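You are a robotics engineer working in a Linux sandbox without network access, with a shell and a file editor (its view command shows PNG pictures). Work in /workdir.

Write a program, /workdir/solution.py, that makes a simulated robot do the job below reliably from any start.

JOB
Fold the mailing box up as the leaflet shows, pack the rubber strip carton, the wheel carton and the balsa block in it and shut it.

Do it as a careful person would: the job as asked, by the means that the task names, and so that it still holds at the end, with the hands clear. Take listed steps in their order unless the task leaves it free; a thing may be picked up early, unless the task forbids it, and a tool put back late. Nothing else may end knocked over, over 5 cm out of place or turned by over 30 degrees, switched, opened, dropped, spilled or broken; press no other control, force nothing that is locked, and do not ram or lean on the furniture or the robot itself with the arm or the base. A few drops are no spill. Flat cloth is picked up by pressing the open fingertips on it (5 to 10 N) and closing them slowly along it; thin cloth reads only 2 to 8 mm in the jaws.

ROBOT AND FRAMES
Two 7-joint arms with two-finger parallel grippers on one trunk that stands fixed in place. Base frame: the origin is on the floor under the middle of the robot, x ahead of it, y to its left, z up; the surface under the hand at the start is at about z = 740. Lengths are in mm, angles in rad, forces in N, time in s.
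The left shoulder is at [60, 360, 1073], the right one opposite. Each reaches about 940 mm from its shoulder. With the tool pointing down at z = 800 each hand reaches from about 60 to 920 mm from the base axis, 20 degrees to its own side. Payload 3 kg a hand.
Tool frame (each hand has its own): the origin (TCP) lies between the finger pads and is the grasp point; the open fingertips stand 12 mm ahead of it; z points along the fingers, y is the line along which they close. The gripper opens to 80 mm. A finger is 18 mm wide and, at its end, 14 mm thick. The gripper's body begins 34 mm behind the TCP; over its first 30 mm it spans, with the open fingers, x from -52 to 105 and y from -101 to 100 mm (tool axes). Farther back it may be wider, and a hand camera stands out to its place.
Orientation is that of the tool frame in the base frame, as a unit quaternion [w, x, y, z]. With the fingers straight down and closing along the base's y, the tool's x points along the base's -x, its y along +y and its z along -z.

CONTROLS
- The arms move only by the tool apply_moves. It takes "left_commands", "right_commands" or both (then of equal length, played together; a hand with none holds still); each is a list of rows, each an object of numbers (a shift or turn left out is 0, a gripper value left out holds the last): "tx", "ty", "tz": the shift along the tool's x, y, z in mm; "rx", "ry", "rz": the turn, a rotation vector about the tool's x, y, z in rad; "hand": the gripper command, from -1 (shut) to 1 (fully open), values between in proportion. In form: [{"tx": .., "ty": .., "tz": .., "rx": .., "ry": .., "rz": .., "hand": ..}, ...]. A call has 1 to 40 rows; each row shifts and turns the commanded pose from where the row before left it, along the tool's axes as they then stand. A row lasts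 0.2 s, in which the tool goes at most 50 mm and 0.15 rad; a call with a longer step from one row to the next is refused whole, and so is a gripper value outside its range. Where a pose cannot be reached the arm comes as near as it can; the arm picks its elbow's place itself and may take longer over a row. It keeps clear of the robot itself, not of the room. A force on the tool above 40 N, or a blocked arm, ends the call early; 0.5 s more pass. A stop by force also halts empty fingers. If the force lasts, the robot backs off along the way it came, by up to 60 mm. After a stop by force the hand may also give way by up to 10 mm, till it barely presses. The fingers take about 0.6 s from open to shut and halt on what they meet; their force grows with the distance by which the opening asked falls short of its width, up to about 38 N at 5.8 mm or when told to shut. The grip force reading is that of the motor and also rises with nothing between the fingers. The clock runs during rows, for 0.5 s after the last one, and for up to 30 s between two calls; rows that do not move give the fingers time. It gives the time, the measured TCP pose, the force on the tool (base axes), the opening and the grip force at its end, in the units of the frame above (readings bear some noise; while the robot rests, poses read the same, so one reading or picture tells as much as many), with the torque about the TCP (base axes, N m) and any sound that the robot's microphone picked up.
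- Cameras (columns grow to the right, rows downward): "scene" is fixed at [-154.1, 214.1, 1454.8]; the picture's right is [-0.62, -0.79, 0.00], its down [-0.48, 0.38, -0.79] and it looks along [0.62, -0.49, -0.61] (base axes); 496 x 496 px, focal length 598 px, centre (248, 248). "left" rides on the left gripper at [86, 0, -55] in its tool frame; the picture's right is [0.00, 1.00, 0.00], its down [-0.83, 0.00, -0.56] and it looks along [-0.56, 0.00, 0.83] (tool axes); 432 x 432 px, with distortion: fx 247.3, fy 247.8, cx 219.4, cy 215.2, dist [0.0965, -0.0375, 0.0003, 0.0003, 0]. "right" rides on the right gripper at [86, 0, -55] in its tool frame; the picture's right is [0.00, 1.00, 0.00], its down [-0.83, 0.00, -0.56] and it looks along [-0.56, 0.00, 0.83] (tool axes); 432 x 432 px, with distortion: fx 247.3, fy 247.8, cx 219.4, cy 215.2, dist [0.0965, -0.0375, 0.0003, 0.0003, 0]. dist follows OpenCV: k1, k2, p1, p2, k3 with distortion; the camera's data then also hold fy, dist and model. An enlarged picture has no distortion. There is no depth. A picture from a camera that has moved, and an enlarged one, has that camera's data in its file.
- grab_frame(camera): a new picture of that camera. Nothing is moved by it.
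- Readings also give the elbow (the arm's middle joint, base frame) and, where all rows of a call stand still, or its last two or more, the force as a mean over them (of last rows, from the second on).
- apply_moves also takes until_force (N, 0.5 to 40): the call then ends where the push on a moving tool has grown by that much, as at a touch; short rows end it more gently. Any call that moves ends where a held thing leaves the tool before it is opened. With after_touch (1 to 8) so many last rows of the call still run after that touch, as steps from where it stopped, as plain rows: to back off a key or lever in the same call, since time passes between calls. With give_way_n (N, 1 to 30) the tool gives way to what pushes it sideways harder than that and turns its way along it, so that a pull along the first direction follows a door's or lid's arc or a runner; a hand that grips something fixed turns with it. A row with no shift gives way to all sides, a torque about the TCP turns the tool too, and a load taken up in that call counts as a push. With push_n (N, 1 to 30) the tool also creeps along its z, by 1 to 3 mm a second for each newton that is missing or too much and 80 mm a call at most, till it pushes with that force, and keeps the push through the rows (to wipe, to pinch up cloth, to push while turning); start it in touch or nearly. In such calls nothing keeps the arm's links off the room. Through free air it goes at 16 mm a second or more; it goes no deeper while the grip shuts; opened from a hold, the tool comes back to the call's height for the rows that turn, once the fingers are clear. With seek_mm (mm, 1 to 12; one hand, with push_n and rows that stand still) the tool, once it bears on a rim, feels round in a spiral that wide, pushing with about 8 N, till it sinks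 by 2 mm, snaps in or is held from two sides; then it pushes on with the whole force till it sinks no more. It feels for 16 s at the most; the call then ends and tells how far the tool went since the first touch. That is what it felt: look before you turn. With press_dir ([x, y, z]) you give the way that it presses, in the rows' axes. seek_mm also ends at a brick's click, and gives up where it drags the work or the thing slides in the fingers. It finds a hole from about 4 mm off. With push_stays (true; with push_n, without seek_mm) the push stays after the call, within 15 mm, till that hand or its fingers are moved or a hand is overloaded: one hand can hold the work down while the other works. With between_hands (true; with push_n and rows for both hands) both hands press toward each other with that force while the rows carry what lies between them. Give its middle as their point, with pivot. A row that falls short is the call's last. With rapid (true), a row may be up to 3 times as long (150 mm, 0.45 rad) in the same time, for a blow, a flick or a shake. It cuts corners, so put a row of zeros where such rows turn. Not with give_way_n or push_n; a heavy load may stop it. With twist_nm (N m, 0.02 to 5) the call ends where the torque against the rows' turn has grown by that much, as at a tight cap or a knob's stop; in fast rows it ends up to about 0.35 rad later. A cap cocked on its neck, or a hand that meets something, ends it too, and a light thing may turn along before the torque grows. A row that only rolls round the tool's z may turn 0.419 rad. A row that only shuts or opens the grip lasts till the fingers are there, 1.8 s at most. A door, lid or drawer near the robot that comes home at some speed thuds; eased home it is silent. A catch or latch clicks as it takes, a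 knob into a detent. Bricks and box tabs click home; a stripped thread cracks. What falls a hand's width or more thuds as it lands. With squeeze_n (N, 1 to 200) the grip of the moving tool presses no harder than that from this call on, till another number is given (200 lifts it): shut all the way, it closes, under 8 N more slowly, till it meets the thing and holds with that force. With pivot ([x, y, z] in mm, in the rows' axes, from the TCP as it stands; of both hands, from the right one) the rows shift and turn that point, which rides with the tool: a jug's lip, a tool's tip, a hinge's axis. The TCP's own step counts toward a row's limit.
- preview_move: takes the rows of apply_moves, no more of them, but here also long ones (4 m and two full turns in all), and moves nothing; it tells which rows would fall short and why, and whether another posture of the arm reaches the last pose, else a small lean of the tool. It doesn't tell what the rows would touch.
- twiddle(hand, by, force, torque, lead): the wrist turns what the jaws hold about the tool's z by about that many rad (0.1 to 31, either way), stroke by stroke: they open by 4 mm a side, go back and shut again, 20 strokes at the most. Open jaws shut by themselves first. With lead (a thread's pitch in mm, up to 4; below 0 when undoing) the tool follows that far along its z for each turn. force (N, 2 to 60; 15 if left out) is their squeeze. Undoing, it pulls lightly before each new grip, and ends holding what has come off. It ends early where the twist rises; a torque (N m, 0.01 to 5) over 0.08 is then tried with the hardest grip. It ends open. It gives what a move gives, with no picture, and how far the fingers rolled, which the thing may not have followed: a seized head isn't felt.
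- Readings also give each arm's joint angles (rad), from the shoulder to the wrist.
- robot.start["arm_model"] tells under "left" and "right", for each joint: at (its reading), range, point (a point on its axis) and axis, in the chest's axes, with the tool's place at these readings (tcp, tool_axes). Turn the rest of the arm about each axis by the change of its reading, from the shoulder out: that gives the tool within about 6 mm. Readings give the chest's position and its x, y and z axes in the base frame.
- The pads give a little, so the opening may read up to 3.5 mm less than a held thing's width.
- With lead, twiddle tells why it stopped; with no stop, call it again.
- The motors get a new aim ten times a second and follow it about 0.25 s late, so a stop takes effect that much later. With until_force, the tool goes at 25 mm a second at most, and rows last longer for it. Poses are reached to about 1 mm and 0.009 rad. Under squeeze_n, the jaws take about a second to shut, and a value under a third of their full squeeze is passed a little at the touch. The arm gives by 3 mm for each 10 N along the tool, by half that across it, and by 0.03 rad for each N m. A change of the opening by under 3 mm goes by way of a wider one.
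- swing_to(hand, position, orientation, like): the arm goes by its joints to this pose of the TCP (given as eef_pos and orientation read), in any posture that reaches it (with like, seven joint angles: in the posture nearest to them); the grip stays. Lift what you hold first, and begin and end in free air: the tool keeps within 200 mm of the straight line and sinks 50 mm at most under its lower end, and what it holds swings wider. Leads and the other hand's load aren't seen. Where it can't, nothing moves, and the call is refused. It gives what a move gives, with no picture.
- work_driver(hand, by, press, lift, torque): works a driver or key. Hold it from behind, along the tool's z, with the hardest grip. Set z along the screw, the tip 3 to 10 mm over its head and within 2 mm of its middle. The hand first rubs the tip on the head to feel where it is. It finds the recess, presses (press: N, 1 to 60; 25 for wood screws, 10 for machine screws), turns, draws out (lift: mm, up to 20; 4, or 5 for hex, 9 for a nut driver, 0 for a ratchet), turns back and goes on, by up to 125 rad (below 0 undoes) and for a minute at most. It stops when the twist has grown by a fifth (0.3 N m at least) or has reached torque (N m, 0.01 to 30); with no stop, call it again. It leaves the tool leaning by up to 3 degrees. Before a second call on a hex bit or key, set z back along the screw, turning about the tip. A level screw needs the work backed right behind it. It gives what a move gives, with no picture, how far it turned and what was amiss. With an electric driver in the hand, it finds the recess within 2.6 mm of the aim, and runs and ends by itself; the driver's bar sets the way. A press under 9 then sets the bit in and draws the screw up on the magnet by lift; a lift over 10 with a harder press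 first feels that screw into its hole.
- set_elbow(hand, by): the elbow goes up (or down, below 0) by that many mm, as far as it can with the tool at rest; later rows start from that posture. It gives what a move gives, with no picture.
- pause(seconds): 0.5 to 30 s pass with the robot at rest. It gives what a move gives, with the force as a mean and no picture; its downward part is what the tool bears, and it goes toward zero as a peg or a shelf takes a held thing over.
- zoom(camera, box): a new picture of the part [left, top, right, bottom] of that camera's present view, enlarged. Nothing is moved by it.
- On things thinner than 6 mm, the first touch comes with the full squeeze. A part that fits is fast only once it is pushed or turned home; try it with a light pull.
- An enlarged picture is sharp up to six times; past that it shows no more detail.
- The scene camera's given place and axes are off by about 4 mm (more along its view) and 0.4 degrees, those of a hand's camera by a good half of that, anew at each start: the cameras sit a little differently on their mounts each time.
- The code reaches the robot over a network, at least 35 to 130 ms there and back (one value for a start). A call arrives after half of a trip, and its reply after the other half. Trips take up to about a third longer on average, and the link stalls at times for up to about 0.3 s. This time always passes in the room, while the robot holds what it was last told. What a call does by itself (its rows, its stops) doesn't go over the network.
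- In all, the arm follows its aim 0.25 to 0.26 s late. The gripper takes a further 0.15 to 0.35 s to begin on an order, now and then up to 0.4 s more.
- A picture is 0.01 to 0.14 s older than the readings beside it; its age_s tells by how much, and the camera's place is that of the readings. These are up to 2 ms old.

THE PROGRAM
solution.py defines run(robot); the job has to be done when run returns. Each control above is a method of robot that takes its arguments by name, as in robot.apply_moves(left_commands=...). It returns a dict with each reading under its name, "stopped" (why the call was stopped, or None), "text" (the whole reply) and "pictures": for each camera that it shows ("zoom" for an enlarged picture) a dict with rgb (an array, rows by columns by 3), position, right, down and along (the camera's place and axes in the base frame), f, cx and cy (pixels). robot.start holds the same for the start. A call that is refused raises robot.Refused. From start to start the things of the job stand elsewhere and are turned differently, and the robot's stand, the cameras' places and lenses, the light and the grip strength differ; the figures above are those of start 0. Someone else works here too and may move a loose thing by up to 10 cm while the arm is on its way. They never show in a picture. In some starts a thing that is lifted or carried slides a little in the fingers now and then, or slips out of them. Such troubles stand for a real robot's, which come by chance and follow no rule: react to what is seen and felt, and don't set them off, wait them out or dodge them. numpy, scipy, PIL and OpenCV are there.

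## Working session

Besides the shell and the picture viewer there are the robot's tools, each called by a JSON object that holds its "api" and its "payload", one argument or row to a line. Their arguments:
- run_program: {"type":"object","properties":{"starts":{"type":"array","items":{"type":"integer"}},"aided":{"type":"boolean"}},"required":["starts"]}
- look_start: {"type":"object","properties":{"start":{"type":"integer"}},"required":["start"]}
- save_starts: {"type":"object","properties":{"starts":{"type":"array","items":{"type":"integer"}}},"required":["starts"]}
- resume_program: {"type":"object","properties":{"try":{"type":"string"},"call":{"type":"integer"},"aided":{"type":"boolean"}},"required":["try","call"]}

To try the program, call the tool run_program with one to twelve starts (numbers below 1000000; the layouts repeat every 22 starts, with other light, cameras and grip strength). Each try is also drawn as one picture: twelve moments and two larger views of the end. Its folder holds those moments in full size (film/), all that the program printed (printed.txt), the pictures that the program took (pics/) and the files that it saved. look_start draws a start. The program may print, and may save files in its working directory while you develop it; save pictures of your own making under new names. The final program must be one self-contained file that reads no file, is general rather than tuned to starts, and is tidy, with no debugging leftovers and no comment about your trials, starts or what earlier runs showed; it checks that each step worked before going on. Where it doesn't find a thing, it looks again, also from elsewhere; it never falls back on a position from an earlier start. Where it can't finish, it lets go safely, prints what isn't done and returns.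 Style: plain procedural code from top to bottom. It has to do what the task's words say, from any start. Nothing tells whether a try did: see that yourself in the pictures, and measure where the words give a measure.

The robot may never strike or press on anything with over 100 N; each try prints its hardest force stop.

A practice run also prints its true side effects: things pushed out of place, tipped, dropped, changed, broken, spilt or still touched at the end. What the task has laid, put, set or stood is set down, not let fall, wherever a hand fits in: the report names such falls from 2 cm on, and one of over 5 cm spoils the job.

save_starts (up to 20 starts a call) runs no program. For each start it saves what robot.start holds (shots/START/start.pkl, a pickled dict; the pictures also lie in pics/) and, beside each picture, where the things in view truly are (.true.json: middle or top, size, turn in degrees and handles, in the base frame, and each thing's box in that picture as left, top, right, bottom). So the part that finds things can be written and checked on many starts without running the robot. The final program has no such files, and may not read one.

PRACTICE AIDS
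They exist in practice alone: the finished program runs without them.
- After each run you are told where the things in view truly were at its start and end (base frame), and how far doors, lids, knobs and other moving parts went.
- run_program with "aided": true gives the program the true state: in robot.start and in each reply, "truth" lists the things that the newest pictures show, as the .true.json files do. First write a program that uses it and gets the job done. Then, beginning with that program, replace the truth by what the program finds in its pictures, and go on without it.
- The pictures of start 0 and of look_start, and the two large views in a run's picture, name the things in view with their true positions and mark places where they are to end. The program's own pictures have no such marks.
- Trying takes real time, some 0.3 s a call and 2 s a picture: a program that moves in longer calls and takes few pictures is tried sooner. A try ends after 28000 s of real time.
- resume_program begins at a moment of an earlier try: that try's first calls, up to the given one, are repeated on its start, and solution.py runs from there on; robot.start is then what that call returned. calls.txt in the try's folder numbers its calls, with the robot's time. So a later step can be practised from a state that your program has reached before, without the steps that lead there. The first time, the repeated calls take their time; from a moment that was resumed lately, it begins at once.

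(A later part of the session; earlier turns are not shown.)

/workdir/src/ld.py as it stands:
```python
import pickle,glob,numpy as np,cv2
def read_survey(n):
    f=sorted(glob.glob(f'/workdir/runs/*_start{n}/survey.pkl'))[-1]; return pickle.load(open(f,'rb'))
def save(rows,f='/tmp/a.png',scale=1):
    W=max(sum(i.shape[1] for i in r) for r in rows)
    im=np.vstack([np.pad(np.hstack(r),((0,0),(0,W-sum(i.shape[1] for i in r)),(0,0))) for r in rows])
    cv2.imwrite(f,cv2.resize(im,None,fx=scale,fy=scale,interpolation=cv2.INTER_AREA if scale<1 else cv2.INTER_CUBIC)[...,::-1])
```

```bash
cd /workdir/src; cat i_look.py j_carry.py x_dev.py; cat mkd lg ed.py; cat /tmp/x1.py /tmp/x2.py; cat dry.py fake.py vp.py
```

```text
# ---------------------------------------------------------------- looking

BASE = (0, 0, 0)            # the place whose frame has the base's axes


def view_option(point, camera, height, place=None, **more):
    """The pose in which a hand's camera looks down from a height above a point."""
    rotation = tool(camera, 21, camera + 180)
    return dict(more, poses=[tips_at(vec(*point, height) - rotation @ vec(86, 0, -55 - TIP), rotation, place)])


def look_from(point, height, place=None, cameras=(90, -90, 0, 180), **more):
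    """A picture from above a point, or from as near to it as an arm comes."""
    for aside in (0, 70, 140):
        chosen = choose([view_option(point + aside * heading(azimuth)[:2], camera, height, place, **more)
                         for camera in cameras for azimuth in (range(0, 360, 60) if aside else [0])])
        if chosen:
            break
    go(chosen)
    return take_picture(chosen[0]["hand"])


def look_over_table(ahead):
    """Two pictures from high up that together show the table."""
    go(choose([view_option((ahead, 230), 90, 560, BASE, hand="left")], [view_option((ahead, -270), -90, 560, BASE, hand="right")]))
    return [take_picture(hand) for hand in SIDE]


def find_thing(name, pictures):
    """Finds a thing in the pictures, or else in new ones from other places, which join them."""
    for point in ((450, -450), (700, -250), (700, 50), (450, -100), (450, 300), None):
        place = search_thing(name, pictures, vec(640, -120), 600, CELL)
        if place is not None:
            S["things"][name] = place
            return
        if point is None:
            raise RuntimeError(f"the {name} is not to be seen")
        pictures.append(look_from(point, 440, BASE))


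def survey():
    """Finds the flat blank and the things, calibrates the hand cameras on the blank and maps the table."""
    for hand in SIDE:
        lift(hand, 340)
    pictures = look_over_table(560 - 50 * (S["failures"] % 3))
    S["box"] = search_box(pictures)
    pictures += [look_from(vec(0, 90), 440, cameras=[90], hand="left"), look_from(vec(0, 210), 440, cameras=[0, 180], hand="left"),
                 look_from(vec(0, -70), 440, cameras=[-90], hand="right"), look_from(vec(0, -230), 440, cameras=[0, 180], hand="right")]
    S["box"] = search_box(pictures[2:])
    if not fit_box(pictures[2:], calibrate=True):
        S["box"] = None
        raise RuntimeError("the box is not to be seen")
    for name in THINGS:
        find_thing(name, pictures)
    pictures.append(look_from(np.mean(list(S["things"].values()), 0)[:2], 500, BASE))
    for name in THINGS:
        find_thing(name, pictures)
    map_table(pictures)


def find_box():
    """Finds the box again from above, and the things that lie around it. Gives the picture."""
    pictures = [look_from(vec(0, 120 if S["packed"] else 45), 420)]
    if not fit_box(pictures):
        before = S["box"]
        pictures.append(look_from(vec(0, 0 if S["packed"] else 150), 500))
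        S["box"] = search_box(pictures)
        if np.linalg.norm((S["box"] - before) * [1, 1, 3]) > 220 or not fit_box(pictures):
            S["box"] = before
            raise RuntimeError("the box is not to be seen")
    for name, place in S["things"].items():
        seen = search_thing(name, pictures, place, 170, CELL)
        S["things"][name] = place if seen is None else seen
    return pictures[0]


def glance(options):
    """Checks the box's place from where the hands hover."""
    if not fit_box([take_picture(option["hand"]) for option in options if "rotation" in option], slack=1.0):
        raise RuntimeError("the box is not where it was")


# ---------------------------------------------------------------- holding and shifting the box

def press_options(points, cameras=(90, -90), width=20, lean=0, toward=0, height=CARD, cost=0):
    """Ways to hold the box down with the fingertips."""
    options = []
    for x, y in points:
        for camera in cameras:
            rotation = tool(camera, lean, toward)
            point = vec(x, y, height + half_width(rotation, UP))
            if map_at(S["table"], to_base(point)) > 20:
                touch = tips_at(point, rotation)
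                options.append(dict(poses=[raised(touch, HOVER - point[2]), touch], point=point, rotation=rotation, width=width, cost=cost))
    return options


def press(hold, force=25):
    hand, touch = hold["hand"], tips_at(hold["point"], hold["rotation"])
    move(hand, [raised(touch, 55), raised(touch, 4)], grip=hold["width"])
    move(hand, [(2 * S["aim"][hand][0] - pose_of(hand)[0] - 6 * UP, touch[1])], step=1.3)
    bear_down(hand, force)


def pinch_option(sx, y, rotation, **more):
    point = vec(96.5 * sx, y, 23)
    grasp = tips_at(point, rotation)
    return dict(more, poses=[raised(grasp, HOVER - 23), grasp], point=point, rotation=rotation, sx=sx)


def pinch(option):
    """Takes a side wall between the fingers. The wall comes upright, and the box shifts to suit."""
    hand, grasp = option["hand"], tips_at(option["point"], option["rotation"])
    move(hand, [raised(grasp, 50)], grip=34)
    move(hand, [grasp], step=25)
    set_grip(hand, 0)
    if not 1.2 < width_of(hand) < 6:
        raise RuntimeError("the side wall is not between the fingers")


def taken_cells(names):
    """The map cells under the named things and under all that is no part of the job."""
    return np.any([draw_thing(name, S["things"][name]) for name in names] + [S["clutter"][0][1] == 0], 0)


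def best_places(places, costs, now):
    """The cheapest places that differ well from each other and from the present one."""
    best = [now]
    for place in places[np.argsort(costs)]:
        if len(best) < 16 and all(np.linalg.norm((place - other) * [1, 1, 2]) > 40 for other in best):
            best.append(place)
    return best[1:]


def places_for_box():
    """Places to which the box can slide without touching anything, the handiest for the arms first."""
    rim = np.vstack(cv2.findContours(draw_box(S["box"]), cv2.RETR_LIST, cv2.CHAIN_APPROX_NONE)[0])[::3, 0, ::-1]
    rim = to_box(np.c_[MAP_CORNER + CELL * rim, np.zeros(len(rim))])
    free = distance_from(taken_cells(S["things"]))

    def spread(points, places):
        c, s = cos(places[:, 2:]), sin(places[:, 2:])
        return places[:, None, :2] + np.dstack([c * points[:, 0] - s * points[:, 1], s * points[:, 0] + c * points[:, 1]])

    places = np.stack(np.meshgrid(np.arange(360, 680, 15.0), np.arange(-330, 300, 15.0), np.arange(-30, 91, 10.0)), -1).reshape(-1, 3)
    borne = vec((-90, -80), (90, -80), (-90, 80), (90, 80), (0, 200 if S["packed"] else -120))
    places = places[map_at(S["table"], spread(borne, places)).min(1) > 12]
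    least = np.minimum(map_at(free, spread(rim, S["box"][None])) - 3, 12)
    for share in np.linspace(1, 0.1, 10):
        places = places[(map_at(free, spread(rim, S["box"] + share * (places - S["box"]))) >= least).all(1)]
    middle = spread(vec((0, 110 if S["packed"] else -30)), places)[:, 0]
    cost = (((middle - [500, 0]) / [70, 150]) ** 2).sum(1) + (places[:, 2] / 30) ** 2 + (((places - S["box"]) / [300, 300, 90]) ** 2).sum(1)
    cost += (np.maximum(40 - map_at(free, spread(rim, places)).min(1), 0) / 18) ** 2
    cost += (np.maximum(300 - map_at(S["clutter"][-1][1], places), 0) / 30) ** 2
    return best_places(places, cost, S["box"])


def carry_options(place):
    options = []
    for sx in (sx for sx in SIDES if S["angles"][SIDES[sx]] > 60):
        for camera in (90, -90):
            option = pinch_option(sx, 10, tool(camera), spare=list(PANELS))
            option["poses"] += [tips_at(option["point"], option["rotation"], S["box"] + share * (place - S["box"])) for share in (0.5, 1)]
            options.append(option)
    return options


def carry(chosen, place):
    """Slides the box to a place by a side wall."""
    go(chosen)
    glance(chosen)
    work, start = chosen[0], S["box"]
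    pinch(work)
    move(work["hand"], [tips_at(work["point"], work["rotation"], start + share * (place - start)) for share in np.linspace(0.1, 1, 10)], step=20)
    S["box"] = place.copy()
    set_grip(work["hand"], 30)
    lift(work["hand"])
    find_box()


def get_ready(options_for, *arguments):
    """Brings the hands over a step's start. Where no postures reach, the box is first shifted to where some do."""
    chosen, here = choose(*options_for(*arguments)), S["box"]
    for place in places_for_box() if chosen is None else []:
        way = choose(carry_options(place))
        S["box"] = place
        suits = way and choose(*options_for(*arguments))
        S["box"] = here
        if suits:
            carry(way, place)
            chosen = choose(*options_for(*arguments))
            break
    go(chosen)
    return chosen


# ================================================================ development overlay
import pickle, base64, zlib, time, traceback
np.set_printoptions(precision=1, suppress=True, linewidth=200)
D = dict(n=0, T={}, pics=[], step=0, verbose=True, resume=None, stop=None)
SH = {'left side': 'LS', 'right side': 'RS', 'left front ear': 'LF', 'right front ear': 'RF', 'left back ear': 'LB', 'right back ear': 'RB',
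      'front wall': 'FW', 'wall top': 'WT', 'inner wall': 'IW', 'back wall': 'BW', 'lid': 'LID', 'left lid wing': 'LW', 'right lid wing': 'RW', 'lid flap': 'FL'}
def log(*a):
    D.setdefault('log', []).append(f"[{D['n']} {S['readings']['t']:.0f}s] " + ' '.join(str(x) for x in a))
    open('log.txt', 'a').write(D['log'][-1] + '\n')
def angs():
    return ' '.join(f"{v}{D['T']['mailing box ' + k]['now']:.0f}" for k, v in SH.items() if 'mailing box ' + k in D['T'] and abs(D['T']['mailing box ' + k]['now']) > 1.5)
def boxerr():
    t = D['T'].get('mailing box')
    if t is None or S['box'] is None: return ''
    return f"box off {to_box(t['centre'])[:2]} yaw {t['yaw'] - S['box'][2]:.1f} z {t['centre'][2] - 741:.0f} tilt {t['tilt']}"
def short(o): return o['hand'][0] + (str(round(np.degrees(np.arctan2(*o['rotation'][1::-1, 0])))) + (f"@{o['at']}" if 'at' in o else '') + (f"@{o['point'][0]:.0f},{o['point'][1]:.0f}" if 'point' in o else '') if 'rotation' in o else '-')
_call = call
def call(control, **a):
    try: r = _call(control, **a)
    except S['robot'].Refused as e:
        log('REFUSED', control, str(e)[:200]); raise
    D['n'] += 1
    for t in r.get('truth') or []: D['T'][t['name']] = t
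    if r['stopped']: log('STOP', control, r['stopped'][:110])
    for line in r['text'].split('\n'):
        if 'heard' in line: log('SOUND', line[:100])
    if D['verbose'] and control in ('apply_moves', 'pause') and S['box'] is not None:
        h = next((k[:-9] for k in a if k.endswith('_commands')), D.get('h', 'left')); D['h'] = h
        log('   .', h[0], 'tips', tips_of(h), 'F', force_on(h), f'w {width_of(h):.1f}', '| other F', force_on(OTHER[h]), '|', angs(), '|', boxerr())
    return r
_take = take_picture
def take_picture(hand):
    p = dict(call("grab_frame", camera=hand)["pictures"][hand]); j = {arm: joints_of(arm) for arm in SIDE}
    D['pics'].append(dict(p, hand=hand, joints=j, n=D['n'], T=dict(D['T']), box=None if S['box'] is None else S['box'].copy(), angles=dict(S['angles']), mounts=dict(S['mounts']), things=dict(S['things'])))
    return prepare(p, hand, j)
_go = go
def go(options):
    if options: log('go', *[short(o) for o in options])
    _go(options)
_fit = fit_box
def fit_box(pictures, **k):
    before = S['box'].copy(); ok = _fit(pictures, **k); log('fit', ok, S['fit'], 'moved', S['box'] - before, boxerr()); return ok
_sa = standing_angle
def standing_angle(picture, name):
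    a = _sa(picture, name); log('angle', name, a, f"score {S['score']:.2f}", '|', angs()); return a
_st = search_thing
def search_thing(name, pictures, middle, reach, cell):
    p = _st(name, pictures, middle, reach, cell); t = D['T'].get(name)
    if p is not None or reach != 170: log('thing', name, p, f"score {S['score']:.2f}", '' if t is None or p is None else f"err {p[:2] - t['centre'][:2]} {(p[2] - t['yaw'] + 90) % 180 - 90:.0f}"); return p
_carry = carry
def carry(chosen, place):
    log('CARRY', S['box'], place); _carry(chosen, place)
_attempt = attempt
def attempt(title, step, *a):
    if D['stop'] is not None and D['step'] >= D['stop']: return False
    log('=====', D['step'], title); t0 = time.process_time()
    ok = _attempt(title, step, *a); D['step'] += 1
    log('done' if ok else 'FAILED', title, f'cpu {time.process_time() - t0:.0f}', angs(), boxerr())
    pickle.dump(dict(S={k: v for k, v in S.items() if k not in ('robot', 'readings')}, n=D['n'], step=D['step'], T=D['T'], done=D.setdefault('done', []) + [title]), open(f"state{D['step']:02d}.pkl", 'wb'))
    D['done'].append(title)
    if step is survey: pickle.dump(dict(pics=D['pics'], T=D['T']), open('survey.pkl', 'wb'))
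    return ok
_print = print
def print(*a):
    log('PRINT', *a); _print(f"[{D['n']}]", str(a[0])[:130] if 'Traceback' not in str(a[0]) and 'line' not in str(a[0]) else a[0], *a[1:])
_run = run
def run(robot):
    for t in robot.start.get('truth') or []: D['T'][t['name']] = t
    try:
        if D['resume'] is None: _run(robot)
        else:
            st = pickle.loads(zlib.decompress(base64.b64decode(D['resume'])))
            S.update(st['S'], robot=robot, readings=dict(robot.start)); D.update(n=st['n'], step=st['step'], T=st['T'], done=st['done'])
            if 'experiment' in globals(): experiment()
            else:
                steps = [s for s in job_steps() if s[0] not in D['done']]
                while steps and attempt(*steps[0]): steps.pop(0)
                withdraw(); print('left:', [s[0] for s in steps])
    except Exception:
        print(traceback.format_exc()[-900:])
    pickle.dump(D['pics'], open('pics.pkl', 'wb'))
    _print('t', S['readings']['t'], angs())
#!/usr/bin/env python3
# mkd [state.pkl] [extra files]: builds the dev solution
import sys,pickle,zlib,base64
src=''.join(open(f'/workdir/src/{f}.py').read() for f in 'a_base b_arm c_model d_plan e_move f_see g_find h_things i_look j_carry k_fold l_pack m_lid n_run x_dev'.split())
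for a in sys.argv[1:]:
    if a.endswith('.pkl'):
        raw=open(a,'rb').read(); st=pickle.loads(raw); print('resume at call',st['n'],'after',st['done'][-1])
        src+=f"\nD['resume']={base64.b64encode(zlib.compress(raw)).decode()!r}\n"
    elif a.endswith('.py'): src+=open(a).read()
    else: src+='\n'+a+'\n'
open('/workdir/solution.py','w').write(src); compile(src,'s','exec')
#!/bin/sh
# lg RUN FROM TO [width] [sed-expr to drop]: compact log between call numbers; angles only when changed
python3 - "$@" <<'P'
import sys,re
run,a,b=sys.argv[1],int(sys.argv[2]),int(sys.argv[3]); w=int(sys.argv[4]) if len(sys.argv)>4 else 170
last={}
for l in open(f'/workdir/runs/{run}/log.txt'):
    m=re.match(r'\[(\d+) \d+s\]',l)
    if not m or not a<=int(m[1])<=b: continue
    l=m[1]+l[m.end():].rstrip()
    for x,y in (('box off',''),('other F','o'),(' tilt 0',''),(' z 0',''),(' z 1',''),(' . ',' '),(' tips','')): l=l.replace(x,y)
    if ' F [' in l:
        def f(m):
            if last.get(m[1])==m[2]: return ''
            last[m[1]]=m[2]; return m[0]
        l=re.sub(r'\b(LS|RS|LF|RF|LB|RB|FW|WT|IW|BW|LID|LW|RW|FL)(-?\d+)',f,l)
        l=re.sub(r'-?\d+\.\d*',lambda m:str(round(float(m[0]))) ,l) if w!=171 else l
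    print(re.sub(r' +',' ',l).replace('[ ','[').replace(' ]',']')[:w])
P
def sub(f,a,b):
    f='/workdir/src/'+f; s=open(f).read(); assert s.count(a)==1,(f,a,s.count(a)); open(f,'w').write(s.replace(a,b))
def cut(f,a,b,new):
    f='/workdir/src/'+f; s=open(f).read(); i=s.index(a); j=len(s) if b is None else s.index(b,i); open(f,'w').write(s[:i]+new+s[j:])

def carry_options(place):
    options = []
    for sx in (sx for sx in SIDES if S["angles"][SIDES[sx]] > 60):
        for camera in (90, -90):
            option = pinch_option(sx, -20, tool(camera), spare=list(PANELS))
            option["poses"] += [tips_at(option["point"], option["rotation"], S["box"] + share * (place - S["box"])) for share in (0.5, 1)]
            options.append(option)
    return options
def experiment():
    S['barred']=set()
    steps = [s for s in job_steps() if s[0] not in D['done']]
    while len(steps)>1 and attempt(*steps[0]): steps.pop(0)
    if len(steps)==1:
        try: shut_lid()
        except RuntimeError as e: print(e)

def experiment():
    try: shut_lid()
    except RuntimeError as e: print(e)
import sys,time; sys.path.insert(0,'/workdir/src')
exec(open('/workdir/src/vt.py').read())
def go(c):
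    if c is None: raise RuntimeError('infeasible')
def carry(way,place): print('\n    carry',way[0]['hand'][0],way[0]['sx'],place,end=' '); S['box']=place
def transfer(name,w):
    if w['height']<50: print('\n    fetch',S['things'][name],w['place'],short(w),w['cost'].round(),end=' ')
    S['things'][name]=w['place']
def short(o): return o['hand'][0]+str(round(np.degrees(np.arctan2(*o['rotation'][1::-1,0]))))+(f"@{o['at']}" if 'at' in o else '')+(f"@{o['point'][1]:.0f}" if 'point' in o else '') if 'rotation' in o else '-'
for n in [int(a) for a in sys.argv[1:]] or LAY:
    d=load(n); S['box']=d['box']; t0=time.time()
    for name in THINGS:
        t=d['T'][name]; S['things'][name]=vec(*t['centre'][:2],t['yaw'])
    map_table(d['P']); print('\n==',n,S['box'],end=' ')
    for title,step,*a in job_steps():
        f={stand_up:fold_options,roll_front_wall:roll_options,pack:pack_options,shut_lid:globals().get('lid_options')}[step]
        if f is None: continue
        if step is pack:
            try: pack(*a); print(a[0][:2],end=' | ')
            except RuntimeError: print('\n    FAIL',title,S['things'].pop(a[0]),end=' '); S['packed'].append(a[0])
            continue
        try: w,h=get_ready(f,*a[:1]); print(''.join(x[0] for x in title.split()[-3:] if x not in('the','up','in')),short(w),short(h),end=' | ')
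        except RuntimeError: print('\n    FAIL',title,S['things'].get(a[0]) if a else '',end=' ')
        if step is stand_up: S['angles'][a[0]]=a[1]
        if step is pack: del S['things'][a[0]]; S['packed'].append(a[0])
        if step is roll_front_wall: S["angles"].update({"front wall": 89.0, "wall top": 87.0, "inner wall": 94.0})
    print(round(time.time()-t0),'s',flush=True)
# a kinematic stand-in for the robot, to try planning offline
import sys; sys.path.insert(0,'/workdir/dev')
from truths import *
class Fake:
    class Refused(Exception): pass
    def __init__(s,n,ns):
        s.start=start(n); s.ns=ns; s.r={k:v for k,v in s.start.items() if k!='pictures'}; s.start['truth']=list(truth(n).values()); s.n=0; s.log=[]
    def put(s,h,q):
        ns=s.ns; F=ns['link_frames'](h,q)[7]; x,y,z,w=ns['Rotation'].from_matrix(F[:3,:3]).as_quat()
        s.r.update({h+'_joint angles':list(q),h+'_eef_pos':list(F[:3,3]),h+'_orientation':[w,x,y,z]})
    def rep(s): return dict(s.r,stopped=None,text='',pictures={'left':{},'right':{}})
    def swing_to(s,hand,position,orientation,like): s.put(hand,np.array(like)); s.log.append(hand[0]); s.r['t']+=2; return s.rep()
    def grab_frame(s,camera): return s.rep()
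    def apply_moves(s,**k):
        ns=s.ns
        for h in ('left','right'):
            q=np.array(s.r[h+'_joint angles']); F=ns['link_frames'](h,q)[7]; p,R=F[:3,3],F[:3,:3]
            for row in k.get(h+'_commands',[]):
                p=p+R@[row.get(a,0) for a in('tx','ty','tz')]; R=R@ns['Rotation'].from_rotvec([row.get(a,0) for a in('rx','ry','rz')]).as_matrix(); q,ok=ns['joints_for'](h,(p,R),q); s.r['t']+=0.2
                if not ok: print('unreached',h,p)
            s.put(h,q)
        return s.rep()
import sys; sys.path.insert(0,'/workdir/src')
exec(open('/workdir/src/vt.py').read())
TN={'left wing':'left lid wing','right wing':'right lid wing','flap':'lid flap'}
def pics(run): return {p['n']:p for p in pickle.load(open(glob.glob(f'/workdir/runs/{run}')[0]+'/pics.pkl','rb'))}
def setup(p,true_box=False,true_angles=False):
    S.update(mounts=p['mounts'],angles=dict(p['angles']),things=dict(p['things']),box=None if p['box'] is None else p['box'].copy(),packed=[],barred=set())
    t=p['T'].get('mailing box')
    if true_box: S['box']=vec(*t['centre'][:2],t['yaw'])
    if true_angles:
        for k in PANELS:
            q=p['T'].get('mailing box '+TN.get(k,k))
            if q: S['angles'][k]=q['now']
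    return prepare(p,p['hand'],p['joints'])
def overlay(p,P,k=2,edges=True):
    im=cv2.resize(p['rgb'],None,fx=k,fy=k,interpolation=cv2.INTER_CUBIC)
    if edges and S['box'] is not None:
        E=box_edges(); E=E[unhidden(P,E[:,0])]
        for e,q in zip(E,project(P,to_base(E[:,0]))): cv2.circle(im,tuple(np.round((q+.5)*k*16-8).astype(int)),int(1.2*16),(255,0,0) if e[2].any() else (0,0,255),-1,cv2.LINE_AA,4)
    cv2.putText(im,f"{p['n']} {p['hand']}",(5,20),0,0.7,(0,120,0),2); return im[:int(300*k)]
def state(run,k,n):
    st=pickle.load(open(f'/workdir/runs/{run}/state{k:02d}.pkl','rb')); S.update(st['S']); p=pics(run)[n]; S['readings']={}
    for h in SIDE:
        F=link_frames(h,p['joints'][h])[7]; x,y,z,w=Rotation.from_matrix(F[:3,:3]).as_quat()
        S['readings'].update({h+'_joint angles':p['joints'][h],h+'_eef_pos':F[:3,3],h+'_orientation':[w,x,y,z]})
if __name__=='__main__' and len(sys.argv)>2:
    A=pics(sys.argv[1]); ims=[]
    for n in sys.argv[2:]:
        p=A[int(n)]; ims.append(overlay(p,setup(p,True),1.5))
    save([ims[i:i+2] for i in range(0,len(ims),2)])
```

```bash
cd /workdir/src; cat f_see.py g_find.py h_things.py vt.py; nproc; ls /workdir/runs | tail -20
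```

```text
# ---------------------------------------------------------------- pictures

def prepare(picture, hand, joints):
    """Adds what the searches need: colours relative to the table's wood, and the arms that may hide things."""
    rgb = cv2.GaussianBlur(picture["rgb"].astype(np.float32), (0, 0), 0.6)
    red, green, blue = np.moveaxis(np.log(rgb + 8), 2, 0)
    if (rgb[..., 1] > 250).mean() > 0.4:        # over-exposed: only blue still tells wood from card
        green = np.where((rgb[..., 1] > 248) & (rgb[..., 2] < 246), blue + 0.3, green)
    red = np.where(rgb[..., 0] > 248, np.maximum(red, green + 0.62 * (green - blue)), red)
    colours = np.dstack([red - blue, green - (red + blue) / 2, green])      # warmth, greenness, brightness
    woody = colours[(colours[..., 0] > 0.25) & (colours[..., 0] < 0.8) & (abs(colours[..., 1] - 0.05) < 0.1)]
    wood = vec(0.5, 0.06, 5.1)
    if len(woody) > 2000:
        paleness = woody[:, 1] + 0.1 * woody[:, 2]      # the floor is darker and redder than the table
        wood = np.median(woody[paleness > np.percentile(paleness, 55)], 0)
    arms = [np.c_[balls_of(arm, joints[arm]), BALLS[:, 4] + 6][BALL_LINK < (6 if arm == hand else 8)] for arm in SIDE]
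    return dict(picture, hand=hand, rgb=rgb, colours=(colours - wood).astype(np.float32), arms=np.vstack(arms),
                axes=np.column_stack([picture["right"], picture["down"], picture["along"]]))


def take_picture(hand):
    return prepare(call("grab_frame", camera=hand)["pictures"][hand], hand, {arm: joints_of(arm) for arm in SIDE})


def project(picture, points, mount=None):
    """Pixels of points in the base frame, allowing for how the camera sits on its mount."""
    mount = S["mounts"][picture["hand"]] if mount is None else mount
    rays = ((points - picture["position"]) @ picture["axes"] - mount[:3]) @ Rotation.from_rotvec(mount[3:], degrees=True).as_matrix()
    x, y = np.clip(np.moveaxis(rays[..., :2] / np.maximum(rays[..., 2:], 1), -1, 0), -1.2, 1.2)
    k1, k2, p1, p2, k3 = picture["dist"]
    r2 = x * x + y * y
    grown = 1 + r2 * (k1 + r2 * (k2 + r2 * k3))
    return np.stack([picture["cx"] + picture["f"] * (x * grown + 2 * p1 * x * y + p2 * (r2 + 2 * x * x)),
                     picture["cy"] + picture["fy"] * (y * grown + p1 * (r2 + 2 * y * y) + 2 * p2 * x * y)], -1)


def in_view(picture, points):
    """Which points the picture shows above its own fingers and past the arms."""
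    pixels = project(picture, points)
    shown = (pixels.min(-1) > 3) & (pixels[..., 0] < picture["rgb"].shape[1] - 4) & (pixels[..., 1] < picture["cy"] + 0.23 * picture["fy"])
    rays = points - picture["position"]
    length = np.linalg.norm(rays, axis=-1)
    for ball in picture["arms"]:
        centre = ball[:3] - picture["position"]
        along = rays @ centre / length
        shown &= (centre @ centre - along ** 2 > ball[3] ** 2) | (along < 0) | (along > length + ball[3])
    return shown


def sample(image, pixels):
    pixels = pixels.astype(np.float32)
    return cv2.remap(image, pixels[..., 0], pixels[..., 1], cv2.INTER_LINEAR, borderMode=cv2.BORDER_REPLICATE)


def grid_points(corner, shape, cell, height):
    x, y = np.meshgrid(corner[0] + cell * np.arange(shape[0]), corner[1] + cell * np.arange(shape[1]), indexing="ij")
    return np.dstack([x, y, np.full(shape, TABLE + height)])


def from_above(picture, points):
    """The picture's colours at a grid of points, and which of them it shows."""
    return sample(picture["colours"], project(picture, points)), in_view(picture, points)


def is_card(colours):
    return (colours[..., 0] < -0.22) & (colours[..., 0] > -0.75) & (abs(colours[..., 1] + 0.06) < 0.09) & (colours[..., 2] > -0.35)


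def is_wood(colours):
    return (abs(colours[..., 0]) < 0.17) & (abs(colours[..., 1]) < 0.04) & (abs(colours[..., 2] + 0.15) < 0.45)


def is_floor(colours):
    return colours @ [-0.1, 1, 0.04] < -0.02


def to_cells(points):
    """Map cells of points, as OpenCV draws them."""
    return np.round((points[..., 1::-1] - MAP_CORNER[::-1]) / CELL).astype(np.int32)


def draw_box(place):
    """The map cells under the box as it is folded now."""
    drawn = np.zeros(MAP_SHAPE, np.uint8)
    for name, (rotation, shift) in panel_frames(S["angles"]).items():
        corners = np.c_[PANELS[name][3], np.zeros(len(PANELS[name][3]))] @ rotation.T + shift
        cv2.fillPoly(drawn, [to_cells(to_base(corners, place))], 1)
    return drawn


def grown(mask, by):
    size = 2 * int(abs(by) / CELL) + 1
    return (cv2.dilate if by > 0 else cv2.erode)(mask.astype(np.uint8), cv2.getStructuringElement(cv2.MORPH_ELLIPSE, (size, size)))


# ---------------------------------------------------------------- finding the box

def search_box(pictures):
    """The place at which the box's outline best matches the card seen from above."""
    points = grid_points(MAP_CORNER, MAP_SHAPE, CELL, CARD)
    votes, views = np.zeros(MAP_SHAPE), np.zeros(MAP_SHAPE)
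    for picture in pictures:
        colours, shown = from_above(picture, points)
        votes += shown * (2.0 * is_card(colours) - 1)
        views += shown
    card = (votes / np.maximum(views, 1)).astype(np.float32)
    middle, best = MAP_CORNER + 100 * CELL, (-np.inf, None)
    for yaw in range(-180, 180, 4):
        drawn = draw_box((*middle, yaw))[:201, :201]
        ring = grown(drawn, 24) - grown(drawn, 4)
        match = cv2.filter2D(card, -1, (drawn / drawn.sum() - ring / ring.sum()).astype(np.float32), borderType=cv2.BORDER_CONSTANT)
        if match.max() > best[0]:
            best = match.max(), vec(*(MAP_CORNER + CELL * vec(*np.unravel_index(match.argmax(), MAP_SHAPE))), yaw)
    return best[1]


def along_edge(start, end, spacing=7.0):
    count = int(np.linalg.norm(end - start) / spacing)
    return start + (np.arange(count)[:, None] + 1) / (count + 1) * (end - start)


def top_edge(name, angles):
    """Points along the cut edge that is uppermost when a panel stands, and the direction of that edge."""
    start, end = (vec(*corner, CARD / 2) for corner in PANELS[name][3][TOP_EDGE[name]:][:2])
    rotation, shift = panel_frames(angles)[name]
    return along_edge(start, end, np.linalg.norm(end - start) / 14) @ rotation.T + shift, rotation @ (end - start)


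def box_edges():
    """Points on the box's sharp edges, each with the edge's direction and the way out of the card.

    A flat panel shows as a bright rim against the table. The cut edge of a standing one and the slots for
    the tabs show as dark lines, which have no way out.
    """
    rows = []
    flat = [name for name in PANELS if lies_flat(name)]
    for name in flat:
        corners = np.c_[PANELS[name][3], np.full(len(PANELS[name][3]), CARD)]
        for start, end in zip(corners, np.roll(corners, -1, 0)):
            out = np.cross(end - start, UP) / np.linalg.norm(end - start)
            out *= np.sign(out @ (start - corners.mean(0)))
            for point in along_edge(start, end):
                beside = [other for other in PANELS if inside(PANELS[other][3], point + 5 * out)]
                if not beside or all(other in EARS.values() and other not in flat and PANELS[other][0] != name for other in beside):
                    rows.append([point - 0.6 * out, end - start, out])
    for name in TOP_EDGE:
        if 60 < S["angles"][name] < 120:
            points, direction = top_edge(name, S["angles"])
            rows += [[point, direction, np.zeros(3)] for point in points]
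    if S["angles"]["inner wall"] > 60:
        rows += [[point, heading(0), heading(-90)] for point in along_edge(vec(-85, -80.5, 47.5), vec(85, -80.5, 47.5), 5)]
    else:
        rows += [[vec(sx * x, -72.8, 2), heading(0), np.zeros(3)] for sx in SIDES for x in range(39, 69, 4)]
    return np.array(rows)


def unhidden(picture, points):
    """Which points of the box's frame no standing panel or arm hides."""
    shown = in_view(picture, to_base(points))
    for name, (rotation, shift) in panel_frames(S["angles"]).items():
        if not lies_flat(name):
            eye, flat = (to_box(picture["position"]) - shift) @ rotation - CARD / 2 * UP, (points - shift) @ rotation - CARD / 2 * UP
            share = eye[2] / (eye[2] - flat[:, 2] + 1e-9)
            shown &= ~((share > 0) & (share < 0.97) & inside(PANELS[name][3], eye + share[:, None] * (flat - eye)))
    return shown


def across_edge(picture, points, directions):
    """The pixels of edge points and the picture's direction across the edge at each."""
    pixels = project(picture, points)
    along = project(picture, points + directions / np.linalg.norm(directions, axis=-1, keepdims=True)) - pixels
    return pixels, along[:, ::-1] * [1, -1] / (np.linalg.norm(along, axis=1, keepdims=True) + 1e-9)


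def brown_line(picture, pixels, across, offsets):
    """How much darker and browner than its neighbours the picture is at offsets across an edge."""
    spread = max(2.0, 0.018 * picture["f"] * 180 / (picture["position"][2] - TABLE))
    left, middle, right = (sample(picture["colours"], pixels[:, None] + (offsets + aside)[:, None] * across[:, None])
                           for aside in (-spread, 0, spread))
    darker = (0.6 * np.minimum(left, right) + 0.4 * np.maximum(left, right) - middle)[..., 2]
    browner = [1.5 * (middle - beside)[..., 0] for beside in (left, right)]
    return np.clip(darker, np.minimum(*browner), np.maximum(*browner))


def match_edges(picture, edges, reach):
    """Looks across each edge for where it truly is. Gives the points found, their pixels and directions across."""
    edges = edges[unhidden(picture, edges[:, 0]) & unhidden(picture, edges[:, 0] + 5 * edges[:, 2])]
    if len(edges) == 0:
        return np.zeros((0, 3)), np.zeros((0, 2)), np.zeros((0, 2)), 0
    points = to_base(edges[:, 0])
    pixels, across = across_edge(picture, points, edges[:, 1] @ frame()[1].T)
    outward = ((project(picture, to_base(edges[:, 0] + edges[:, 2])) - pixels) * across).sum(1)
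    across *= np.where(outward < 0, -1, 1)[:, None]
    offsets = np.arange(-reach, reach + 0.1, 0.25)
    within, beyond = (sample(picture["rgb"][..., 2], pixels[:, None] + (offsets + aside)[:, None] * across[:, None]) for aside in (-1, 1))
    rim = (within - beyond) / (within.max(1, keepdims=True) + 10)
    strength = np.where(edges[:, 2].any(1)[:, None], rim, brown_line(picture, pixels, across, offsets) / 2)
    found = strength.max(1) > 0.04
    best = offsets[(strength * (1 - 0.3 * (offsets / reach) ** 2)).argmax(1)]
    return edges[found, 0], (pixels + best[:, None] * across)[found], across[found], len(edges)


def fit_box(pictures, slack=10.0, calibrate=False):
    """Fits the box's place to the edges in pictures, and with calibrate the cameras' mounts too.

    The slack is how far off the place may be. Tells whether enough of the edges were found where they should be.
    """
    edges, before = box_edges(), S["box"].copy()
    mount_slack = np.tile([1.25, 1.25, 1.25, 0.125, 0.125, 0.125], 2)

    def misses(values):
        mounts = dict(zip(SIDE, values[3:].reshape(2, 6))) if calibrate else S["mounts"]
        return np.concatenate([((project(picture, to_base(points, values[:3]), mounts[picture["hand"]]) - pixels) * across).sum(1)
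                               for picture, (points, pixels, across, _) in zip(pictures, matches)])

    def weighted(values):
        return np.r_[misses(values) * weights, (values[:3] - before) * [1, 1, 2.5] / slack, values[3:] / mount_slack[:len(values) - 3]]

    values = np.r_[S["box"], S["mounts"]["left"], S["mounts"]["right"]] if calibrate else S["box"].copy()
    for reach in (12, 8, 5, 3, 2) if slack > 5 else (5, 3, 2):
        matches = [match_edges(picture, edges, reach) for picture in pictures]
        for _ in range(2):
            weights = 1 / np.sqrt(1 + (misses(values) / (0.35 * reach)) ** 2)
            values = least_squares(weighted, values, method="lm").x
        S["box"] = values[:3]
        if calibrate:
            S["mounts"] = dict(zip(SIDE, values[3:].reshape(2, 6)))
    close, looked_for = (abs(misses(values)) < 1.3).sum(), sum(match[3] for match in matches)
    S["fit"] = int(close), looked_for
    if close >= max(4 * slack, 0.5 * looked_for):
        return True
    S["box"] = before
    return False


def standing_angle(picture, name):
    """The angle at which a panel's cut edge shows best, or 0 if the panel does not stand."""
    angles, scores = np.arange(-30 if name in EARS.values() else 35, 120, 1.0), []
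    for angle in angles:
        points, direction = top_edge(name, dict(S["angles"], **{name: angle}))
        pixels, across = across_edge(picture, to_base(points), frame()[1] @ direction)
        darkness = brown_line(picture, pixels, across, np.zeros(1))[:, 0][in_view(picture, to_base(points))]
        scores.append(np.clip(darkness, -0.1, 0.6).mean() if len(darkness) >= 5 else -0.1)
    scores = np.convolve(scores, [0.25, 0.5, 0.25], "same")
    S["score"] = scores.max()
    return max(angles[scores.argmax()], 0.0) if scores.max() > 0.06 else 0.0



# ---------------------------------------------------------------- finding the things and the free table

def shares_of(pictures, points, tests):
    """For each colour test, its mean over the pictures that show a grid point. Nearer pictures count more."""
    sums, total = np.zeros((len(tests), *points.shape[:2])), np.zeros(points.shape[:2])
    for picture in pictures:
        colours, shown = from_above(picture, points)
        weight = shown * (500 / np.linalg.norm(points - picture["position"], axis=-1)) ** 4
        sums += [weight * test(colours) for test in tests]
        total += weight
    return (sums / np.maximum(total, 1e-9)).astype(np.float32)


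def own_colour(name, colours):
    """How much each colour is like a carton's printed band, or like balsa."""
    warmth, greenness, brightness = np.moveaxis(colours, -1, 0)
    tint = greenness - 0.15 * warmth            # zero for the table, for white card and for any blend of them
    if name == "balsa block":
        return np.clip((brightness - greenness - warmth / 2) / 0.18, 0, 1) * (warmth > -0.29) * (greenness > -0.035) * (tint < 0.08)
    return np.clip(tint / (0.1 if name == "rubber strip carton" else -0.1) - 0.2, 0, 1) * (warmth > -0.55)


def search_thing(name, pictures, middle, reach, cell):
    """The place (x, y, yaw) at which a thing's top face shows best, or None if nothing looks like it."""
    length, width, height = THINGS[name][0]
    corner = middle[:2] - reach
    points = grid_points(corner, [int(2 * reach / cell)] * 2, cell, height)
    own, card, wood = shares_of(pictures, points, [lambda colours: own_colour(name, colours), is_card, is_wood])
    if name != "balsa block":                   # a wide patch of the colour belongs to something else
        own *= 1 - grown(grown(own > 0.5, -32 * CELL / cell), 44 * CELL / cell)
    ground = np.maximum(wood, card * map_at(grown(draw_box(S["box"]), 20), points))
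    offsets = np.dstack(np.meshgrid(*[cell * np.arange(-int(56 / cell), int(56 / cell) + 1)] * 2, indexing="ij"))
    best = 0, None
    for yaw in np.arange(0, 180 if name == "balsa block" else 360, 2 * cell):
        x, y = np.moveaxis(offsets @ turn(UP, yaw)[:2, :2], -1, 0)
        past_end, past_side = abs(x) - length / 2, abs(y) - width / 2
        face = np.clip(0.5 - np.maximum(past_end, past_side) / cell, 0, 1)
        ends, sides = ((one > 1) & (one < 10) & (other < 0) for one, other in ((past_end, past_side), (past_side, past_end)))
        if name == "balsa block":
            around, parts = np.maximum(ground - own, 0), [(own, face), (own, face)]
        else:
            band, margin = (face * np.clip(0.5 + (sign * y - width / 4) / cell, 0, 1) for sign in (1, -1))
            around, parts = np.maximum(ground, 0.6 * own), [(own, band), (card, margin), (np.maximum(card, own), face)]
        parts += [(np.sqrt(around), strip & (axis * sign > 0)) for strip, axis in ((ends, x), (sides, y)) for sign in (1, -1)]
        match = np.prod([cv2.filter2D(image, -1, (part / part.sum()).astype(np.float32), borderType=cv2.BORDER_CONSTANT)
                         for image, part in parts], 0)
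        if match.max() > best[0]:
            best = match.max(), vec(*corner + cell * vec(*np.unravel_index(match.argmax(), match.shape)), yaw)
    S["score"] = best[0]
    return best[1] if best[0] > 0.13 else None


def draw_thing(name, place):
    drawn = np.zeros(MAP_SHAPE, np.uint8)
    corners = vec((1, 1, 0), (1, -1, 0), (-1, -1, 0), (-1, 1, 0)) * THINGS[name][0] / 2
    return cv2.fillPoly(drawn, [to_cells(to_base(corners, place))], 1)


def distance_from(mask):
    return CELL * cv2.distanceTransform(1 - mask.astype(np.uint8), cv2.DIST_L2, 5)


def map_table(pictures):
    """Maps where the table is bare, where other things lie on it and where the tall leaflets stand."""
    points = grid_points(MAP_CORNER, MAP_SHAPE, CELL, 0)
    wood, card, floor, seen = shares_of(pictures, points, [is_wood, is_card, is_floor, lambda colours: 1])
    ours = grown(draw_box(S["box"]), 8)
    for name, place in S["things"].items():
        ours |= grown(draw_thing(name, place), 16)
    tabletop = np.where(ours, 0, wood * (1 - floor) - floor)
    best = -np.inf, None
    for azimuth in range(-60, 61):                  # the front edge is the line that best parts table from floor
        ahead = np.clip(points @ heading(azimuth) / CELL, 0, 200).astype(int)
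        step = np.correlate(np.bincount(ahead.ravel(), tabletop.ravel()), [-1] * 5 + [1] * 5)[25:120]
        if step.max() > best[0]:
            best = step.max(), ahead >= step.argmax() + 30
    behind_edge = grown(best[1], -8) > 0
    bare = grown(grown((wood > 0.25) | (ours > 0), 8), -8) > 0
    tall = grown(grown(grown((card > 0.5) & (ours == 0), 12), -56), 52) & ~bare
    tall |= grown(tall, 200) & (seen < 0.5)
    strewn = grown(grown(~bare & behind_edge, -8), 8)
    S["table"] = distance_from(1 - grown(grown(bare & best[1] & (grown(floor * (1 - ours) > 0.6, -4) == 0), -24), 24))
    S["clutter"] = [(42, distance_from(strewn)), (110, distance_from(grown(strewn, -64))), (275, distance_from(tall))]
from ld import *
ns=globals()
for f in 'a_base b_arm c_model d_plan e_move f_see g_find h_things i_look j_carry k_fold l_pack m_lid n_run'.split():
    try: exec(open(f'/workdir/src/{f}.py').read(),ns)
    except FileNotFoundError: pass
np.set_printoptions(precision=2,suppress=True,linewidth=170)
LAY=sorted(int(f.split('_start')[1].split('/')[0]) for f in glob.glob('/workdir/runs/*/survey.pkl')); LAY=sorted(set(LAY))
def load(n):
    d=read_survey(n); S.update(mounts={h:np.zeros(6) for h in SIDE},angles={k:0.0 for k in PANELS},things={},box=None,packed=[],barred=set())
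    t=d['T']['mailing box']; d['box']=vec(*t['centre'][:2],t['yaw'])
    d['P']=[prepare(p,p['hand'],p['joints']) for p in d['pics']]; return d
2
044_start5
044_start6
044_start7
044_start8
047_start0
047_start1
047_start9
048_start0
048_start13
048_start9
049_start0
049_start13
049_start2
049_start3
049_start9
050_start13
051_start13
052_start13
053_start13
054_start13
```

View /workdir/start0/pics/000_scene.png

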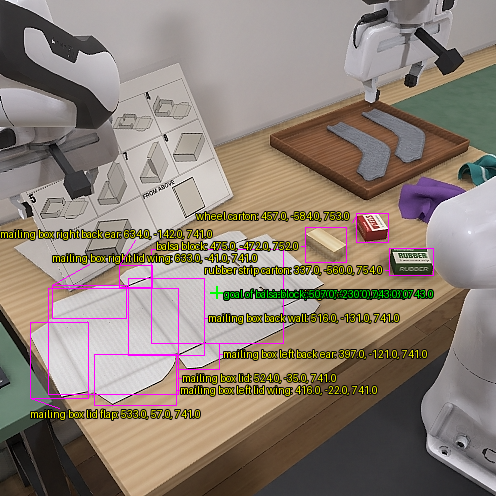

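```bash
cd /workdir/src; ./lg 054_start13 368 460; ls ../runs/054_start13 ../runs/054_start13/film; ls /workdir /workdir/dev | head -80
```

```text
368 go l-90@78 r-90@40,-87
372 fit True (98, 168) moved [-1.9 -0.9 -0.3] [0.9 -0.9] yaw 0.1
373 r [40 -98 33] F [0 0 0] w 80 | o [0 0 0] | LS90 RS90 LF90 RF90 LB91 RB88 FW89 WT83 IW96 LW86 RW94 FL101 | [1 -1] yaw 0
374 r [40 -89 33] F [-1 0 0] w 80 | o [0 0 -1] | | [1 -1] yaw 0
375 l [125 295 4] F [-1 -1 0] w 80 | o [1 0 -1] | | [1 0] yaw 0
376 l [125 291 3] F [0 0 0] w 80 | o [0 1 0] | | [1 0] yaw 0
377 l [126 283 1] F [-1 0 1] w 80 | o [0 0 0] | | [1 0] yaw 0
378 l [125 282 1] F [0 1 0] w 80 | o [0 -1 -1] | | [0 0] yaw 0
379 l [126 280 1] F [0 4 1] w 80 | o [0 -3 0] | FW90 | [0 -2] yaw 0
380 l [126 278 1] F [2 6 2] w 80 | o [-1 -6 0] | | [0 -4] yaw 0
381 l [126 269 50] F [1 7 1] w 80 | o [-1 -7 1] | BW7 LID10 | [0 -5] yaw 0 tilt 1
382 l [126 240 98] F [1 5 4] w 80 | o [0 -6 1] | BW4 LID37 | [0 -5] yaw 0 tilt 1
383 l [125 290 7] F [0 0 0] w 80 | o [0 0 0] | FW89 LID8 FL100 | [0 1] yaw 0
384 l [125 271 7] F [0 3 1] w 80 | o [-1 -3 -1] | FW90 | [0 -2] yaw 0 z 2 tilt 1
385 l [124 264 33] F [0 2 1] w 80 | o [0 -3 1] | LID19 | [0 -4] yaw 0 z 2 tilt 1
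386 l [125 250 60] F [0 3 1] w 80 | o [0 -4 1] | LID27 | [0 -2] yaw 0 z 2 tilt 1
387 l [125 223 89] F [1 4 2] w 80 | o [0 -4 0] | BW2 LID44 | [0 -4] yaw -1 z 2 tilt 1
388 l [125 196 108] F [0 6 6] w 80 | o [0 -4 1] | LID60 | [0 -4] yaw -1 z 2 tilt 1
389 l [125 164 117] F [-1 1 -1] w 80 | o [-1 -1 0] | FW89 BW11 LID62 | [-1 0] yaw 0 z 2 tilt 1
390 l [125 135 120] F [0 1 -2] w 80 | o [0 -1 0] | BW12 LID76 | [-1 0] yaw -1
391 l [125 132 66] F [-1 2 0] w 80 | o [0 -2 0] | BW8 LID83 | [-1 0] yaw -1
392 l [125 135 26] F [0 3 0] w 80 | o [0 -3 -1] | FW90 BW6 LID73 | [0 -1] yaw -1
393 l [125 139 6] F [0 1 -1] w 80 | o [1 0 0] | FW89 BW5 LID71 | [-1 0] yaw 0
394 l [125 134 6] F [1 0 0] w 80 | o [1 0 0] | LID72 | [-1 0] yaw 0
395 l [125 132 6] F [0 2 0] w 80 | o [0 -2 -1] | BW6 LID71 | [-2 -1] yaw 0
396 l [125 131 6] F [1 4 0] w 80 | o [0 -4 0] | FW90 | [-2 -2] yaw -1
397 l [125 129 5] F [1 6 1] w 80 | o [-1 -6 0] | BW7 | [-2 -4] yaw -1
398 l [125 128 11] F [0 6 -2] w 80 | o [-1 -6 0] | BW12 LID66 | [-2 -4] yaw -1
399 l [126 126 21] F [1 8 -1] w 80 | o [-1 -8 1] | FW91 BW18 LID58 | [-2 -4] yaw -1 z 3 tilt 2
400 l [126 121 31] F [1 5 0] w 80 | o [0 -5 0] | FW90 BW36 LID50 | [-1 -3] yaw -1 z 2 tilt 1
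401 l [125 112 41] F [0 4 -1] w 80 | o [0 -4 0] | BW52 | [-1 -2] yaw -1 z 2 tilt 1
402 l [125 101 47] F [0 3 -1] w 80 | o [0 -3 -1] | BW66 | [-1 -2] yaw 0
403 l [125 87 51] F [0 2 1] w 80 | o [0 -2 -1] | RB89 BW79 LID52 | [-2 -1] yaw 0
404 l [125 78 52] F [0 2 1] w 80 | o [0 -2 0] | RB90 BW89 LW87 | [-2 -1] yaw 0
405 l [125 78 52] F [-1 2 0] w 80 | o [-1 -3 0] | | [-2 -1] yaw 0
406 l [125 66 58] F [0 1 2] w 80 | o [0 -1 0] | FW89 BW90 LID59 | [-1 0] yaw 0
407 l [125 50 61] F [-1 0 1] w 80 | o [0 -1 -1] | LID68 | [-1 0] yaw 0
408 l [125 37 57] F [2 1 1] w 80 | o [0 -2 0] | BW91 LID78 LW88 | [-1 0] yaw 0
409 l [125 27 52] F [0 1 1] w 80 | o [-1 0 0] | LID85 | [-1 0] yaw 0
410 l [125 25 49] F [2 0 2] w 80 | o [0 0 -1] | LID88 | [-1 0] yaw 0
411 l [125 24 46] F [0 0 2] w 80 | o [0 0 0] | LID91 | [-1 0] yaw 0
412 l [125 24 46] F [-1 1 3] w 80 | o [0 -1 0] | | [-1 0] yaw 0
413 l [125 24 49] F [1 0 1] w 80 | o [0 0 0] | BW90 LID89 | [-1 0] yaw 0
414 l [125 24 52] F [0 2 1] w 80 | o [0 -1 0] | LID86 | [-1 0] yaw 0
415 l [125 24 57] F [0 0 0] w 80 | o [0 -1 0] | LID82 | [-1 0] yaw 0
416 l [125 24 78] F [0 1 1] w 80 | o [0 0 0] | RB89 BW84 LID72 | [-1 0] yaw 0
417 r [43 -99 130] F [0 0 -1] w 80 | o [1 1 1] | | [-1 0] yaw 0
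418 l [126 24 201] F [1 0 0] w 80 | o [0 0 -1] | BW52 LID56 | [-1 -2] yaw -1
418 go l- r-
../runs/054_start13:
calls.txt
film
film.png
log.txt
pics
pics.pkl
printed.txt
solution.py

../runs/054_start13/film:
00_768s.png
01_768s.png
02_810s.png
03_810s.png
04_810s.png
05_810s.png
06_863s.png
07_863s.png
08_863s.png
09_863s.png
10_878s.png
11_878s.png
/workdir:
dev
pics
runs
shots
solution.py
src
start0

/workdir/dev:
arm.py
body.py
e1.py
e10.py
e11.py
e12.py
e13.py
e14.py
e15.py
e16.py
e17.py
e18.py
e2.py
e3.py
e4.py
e5.py
e6.py
e7.py
e8.py
e9.py
kin.py
lib0.py
lib1.py
mk
mont.py
p
plan.py
truths.py
```

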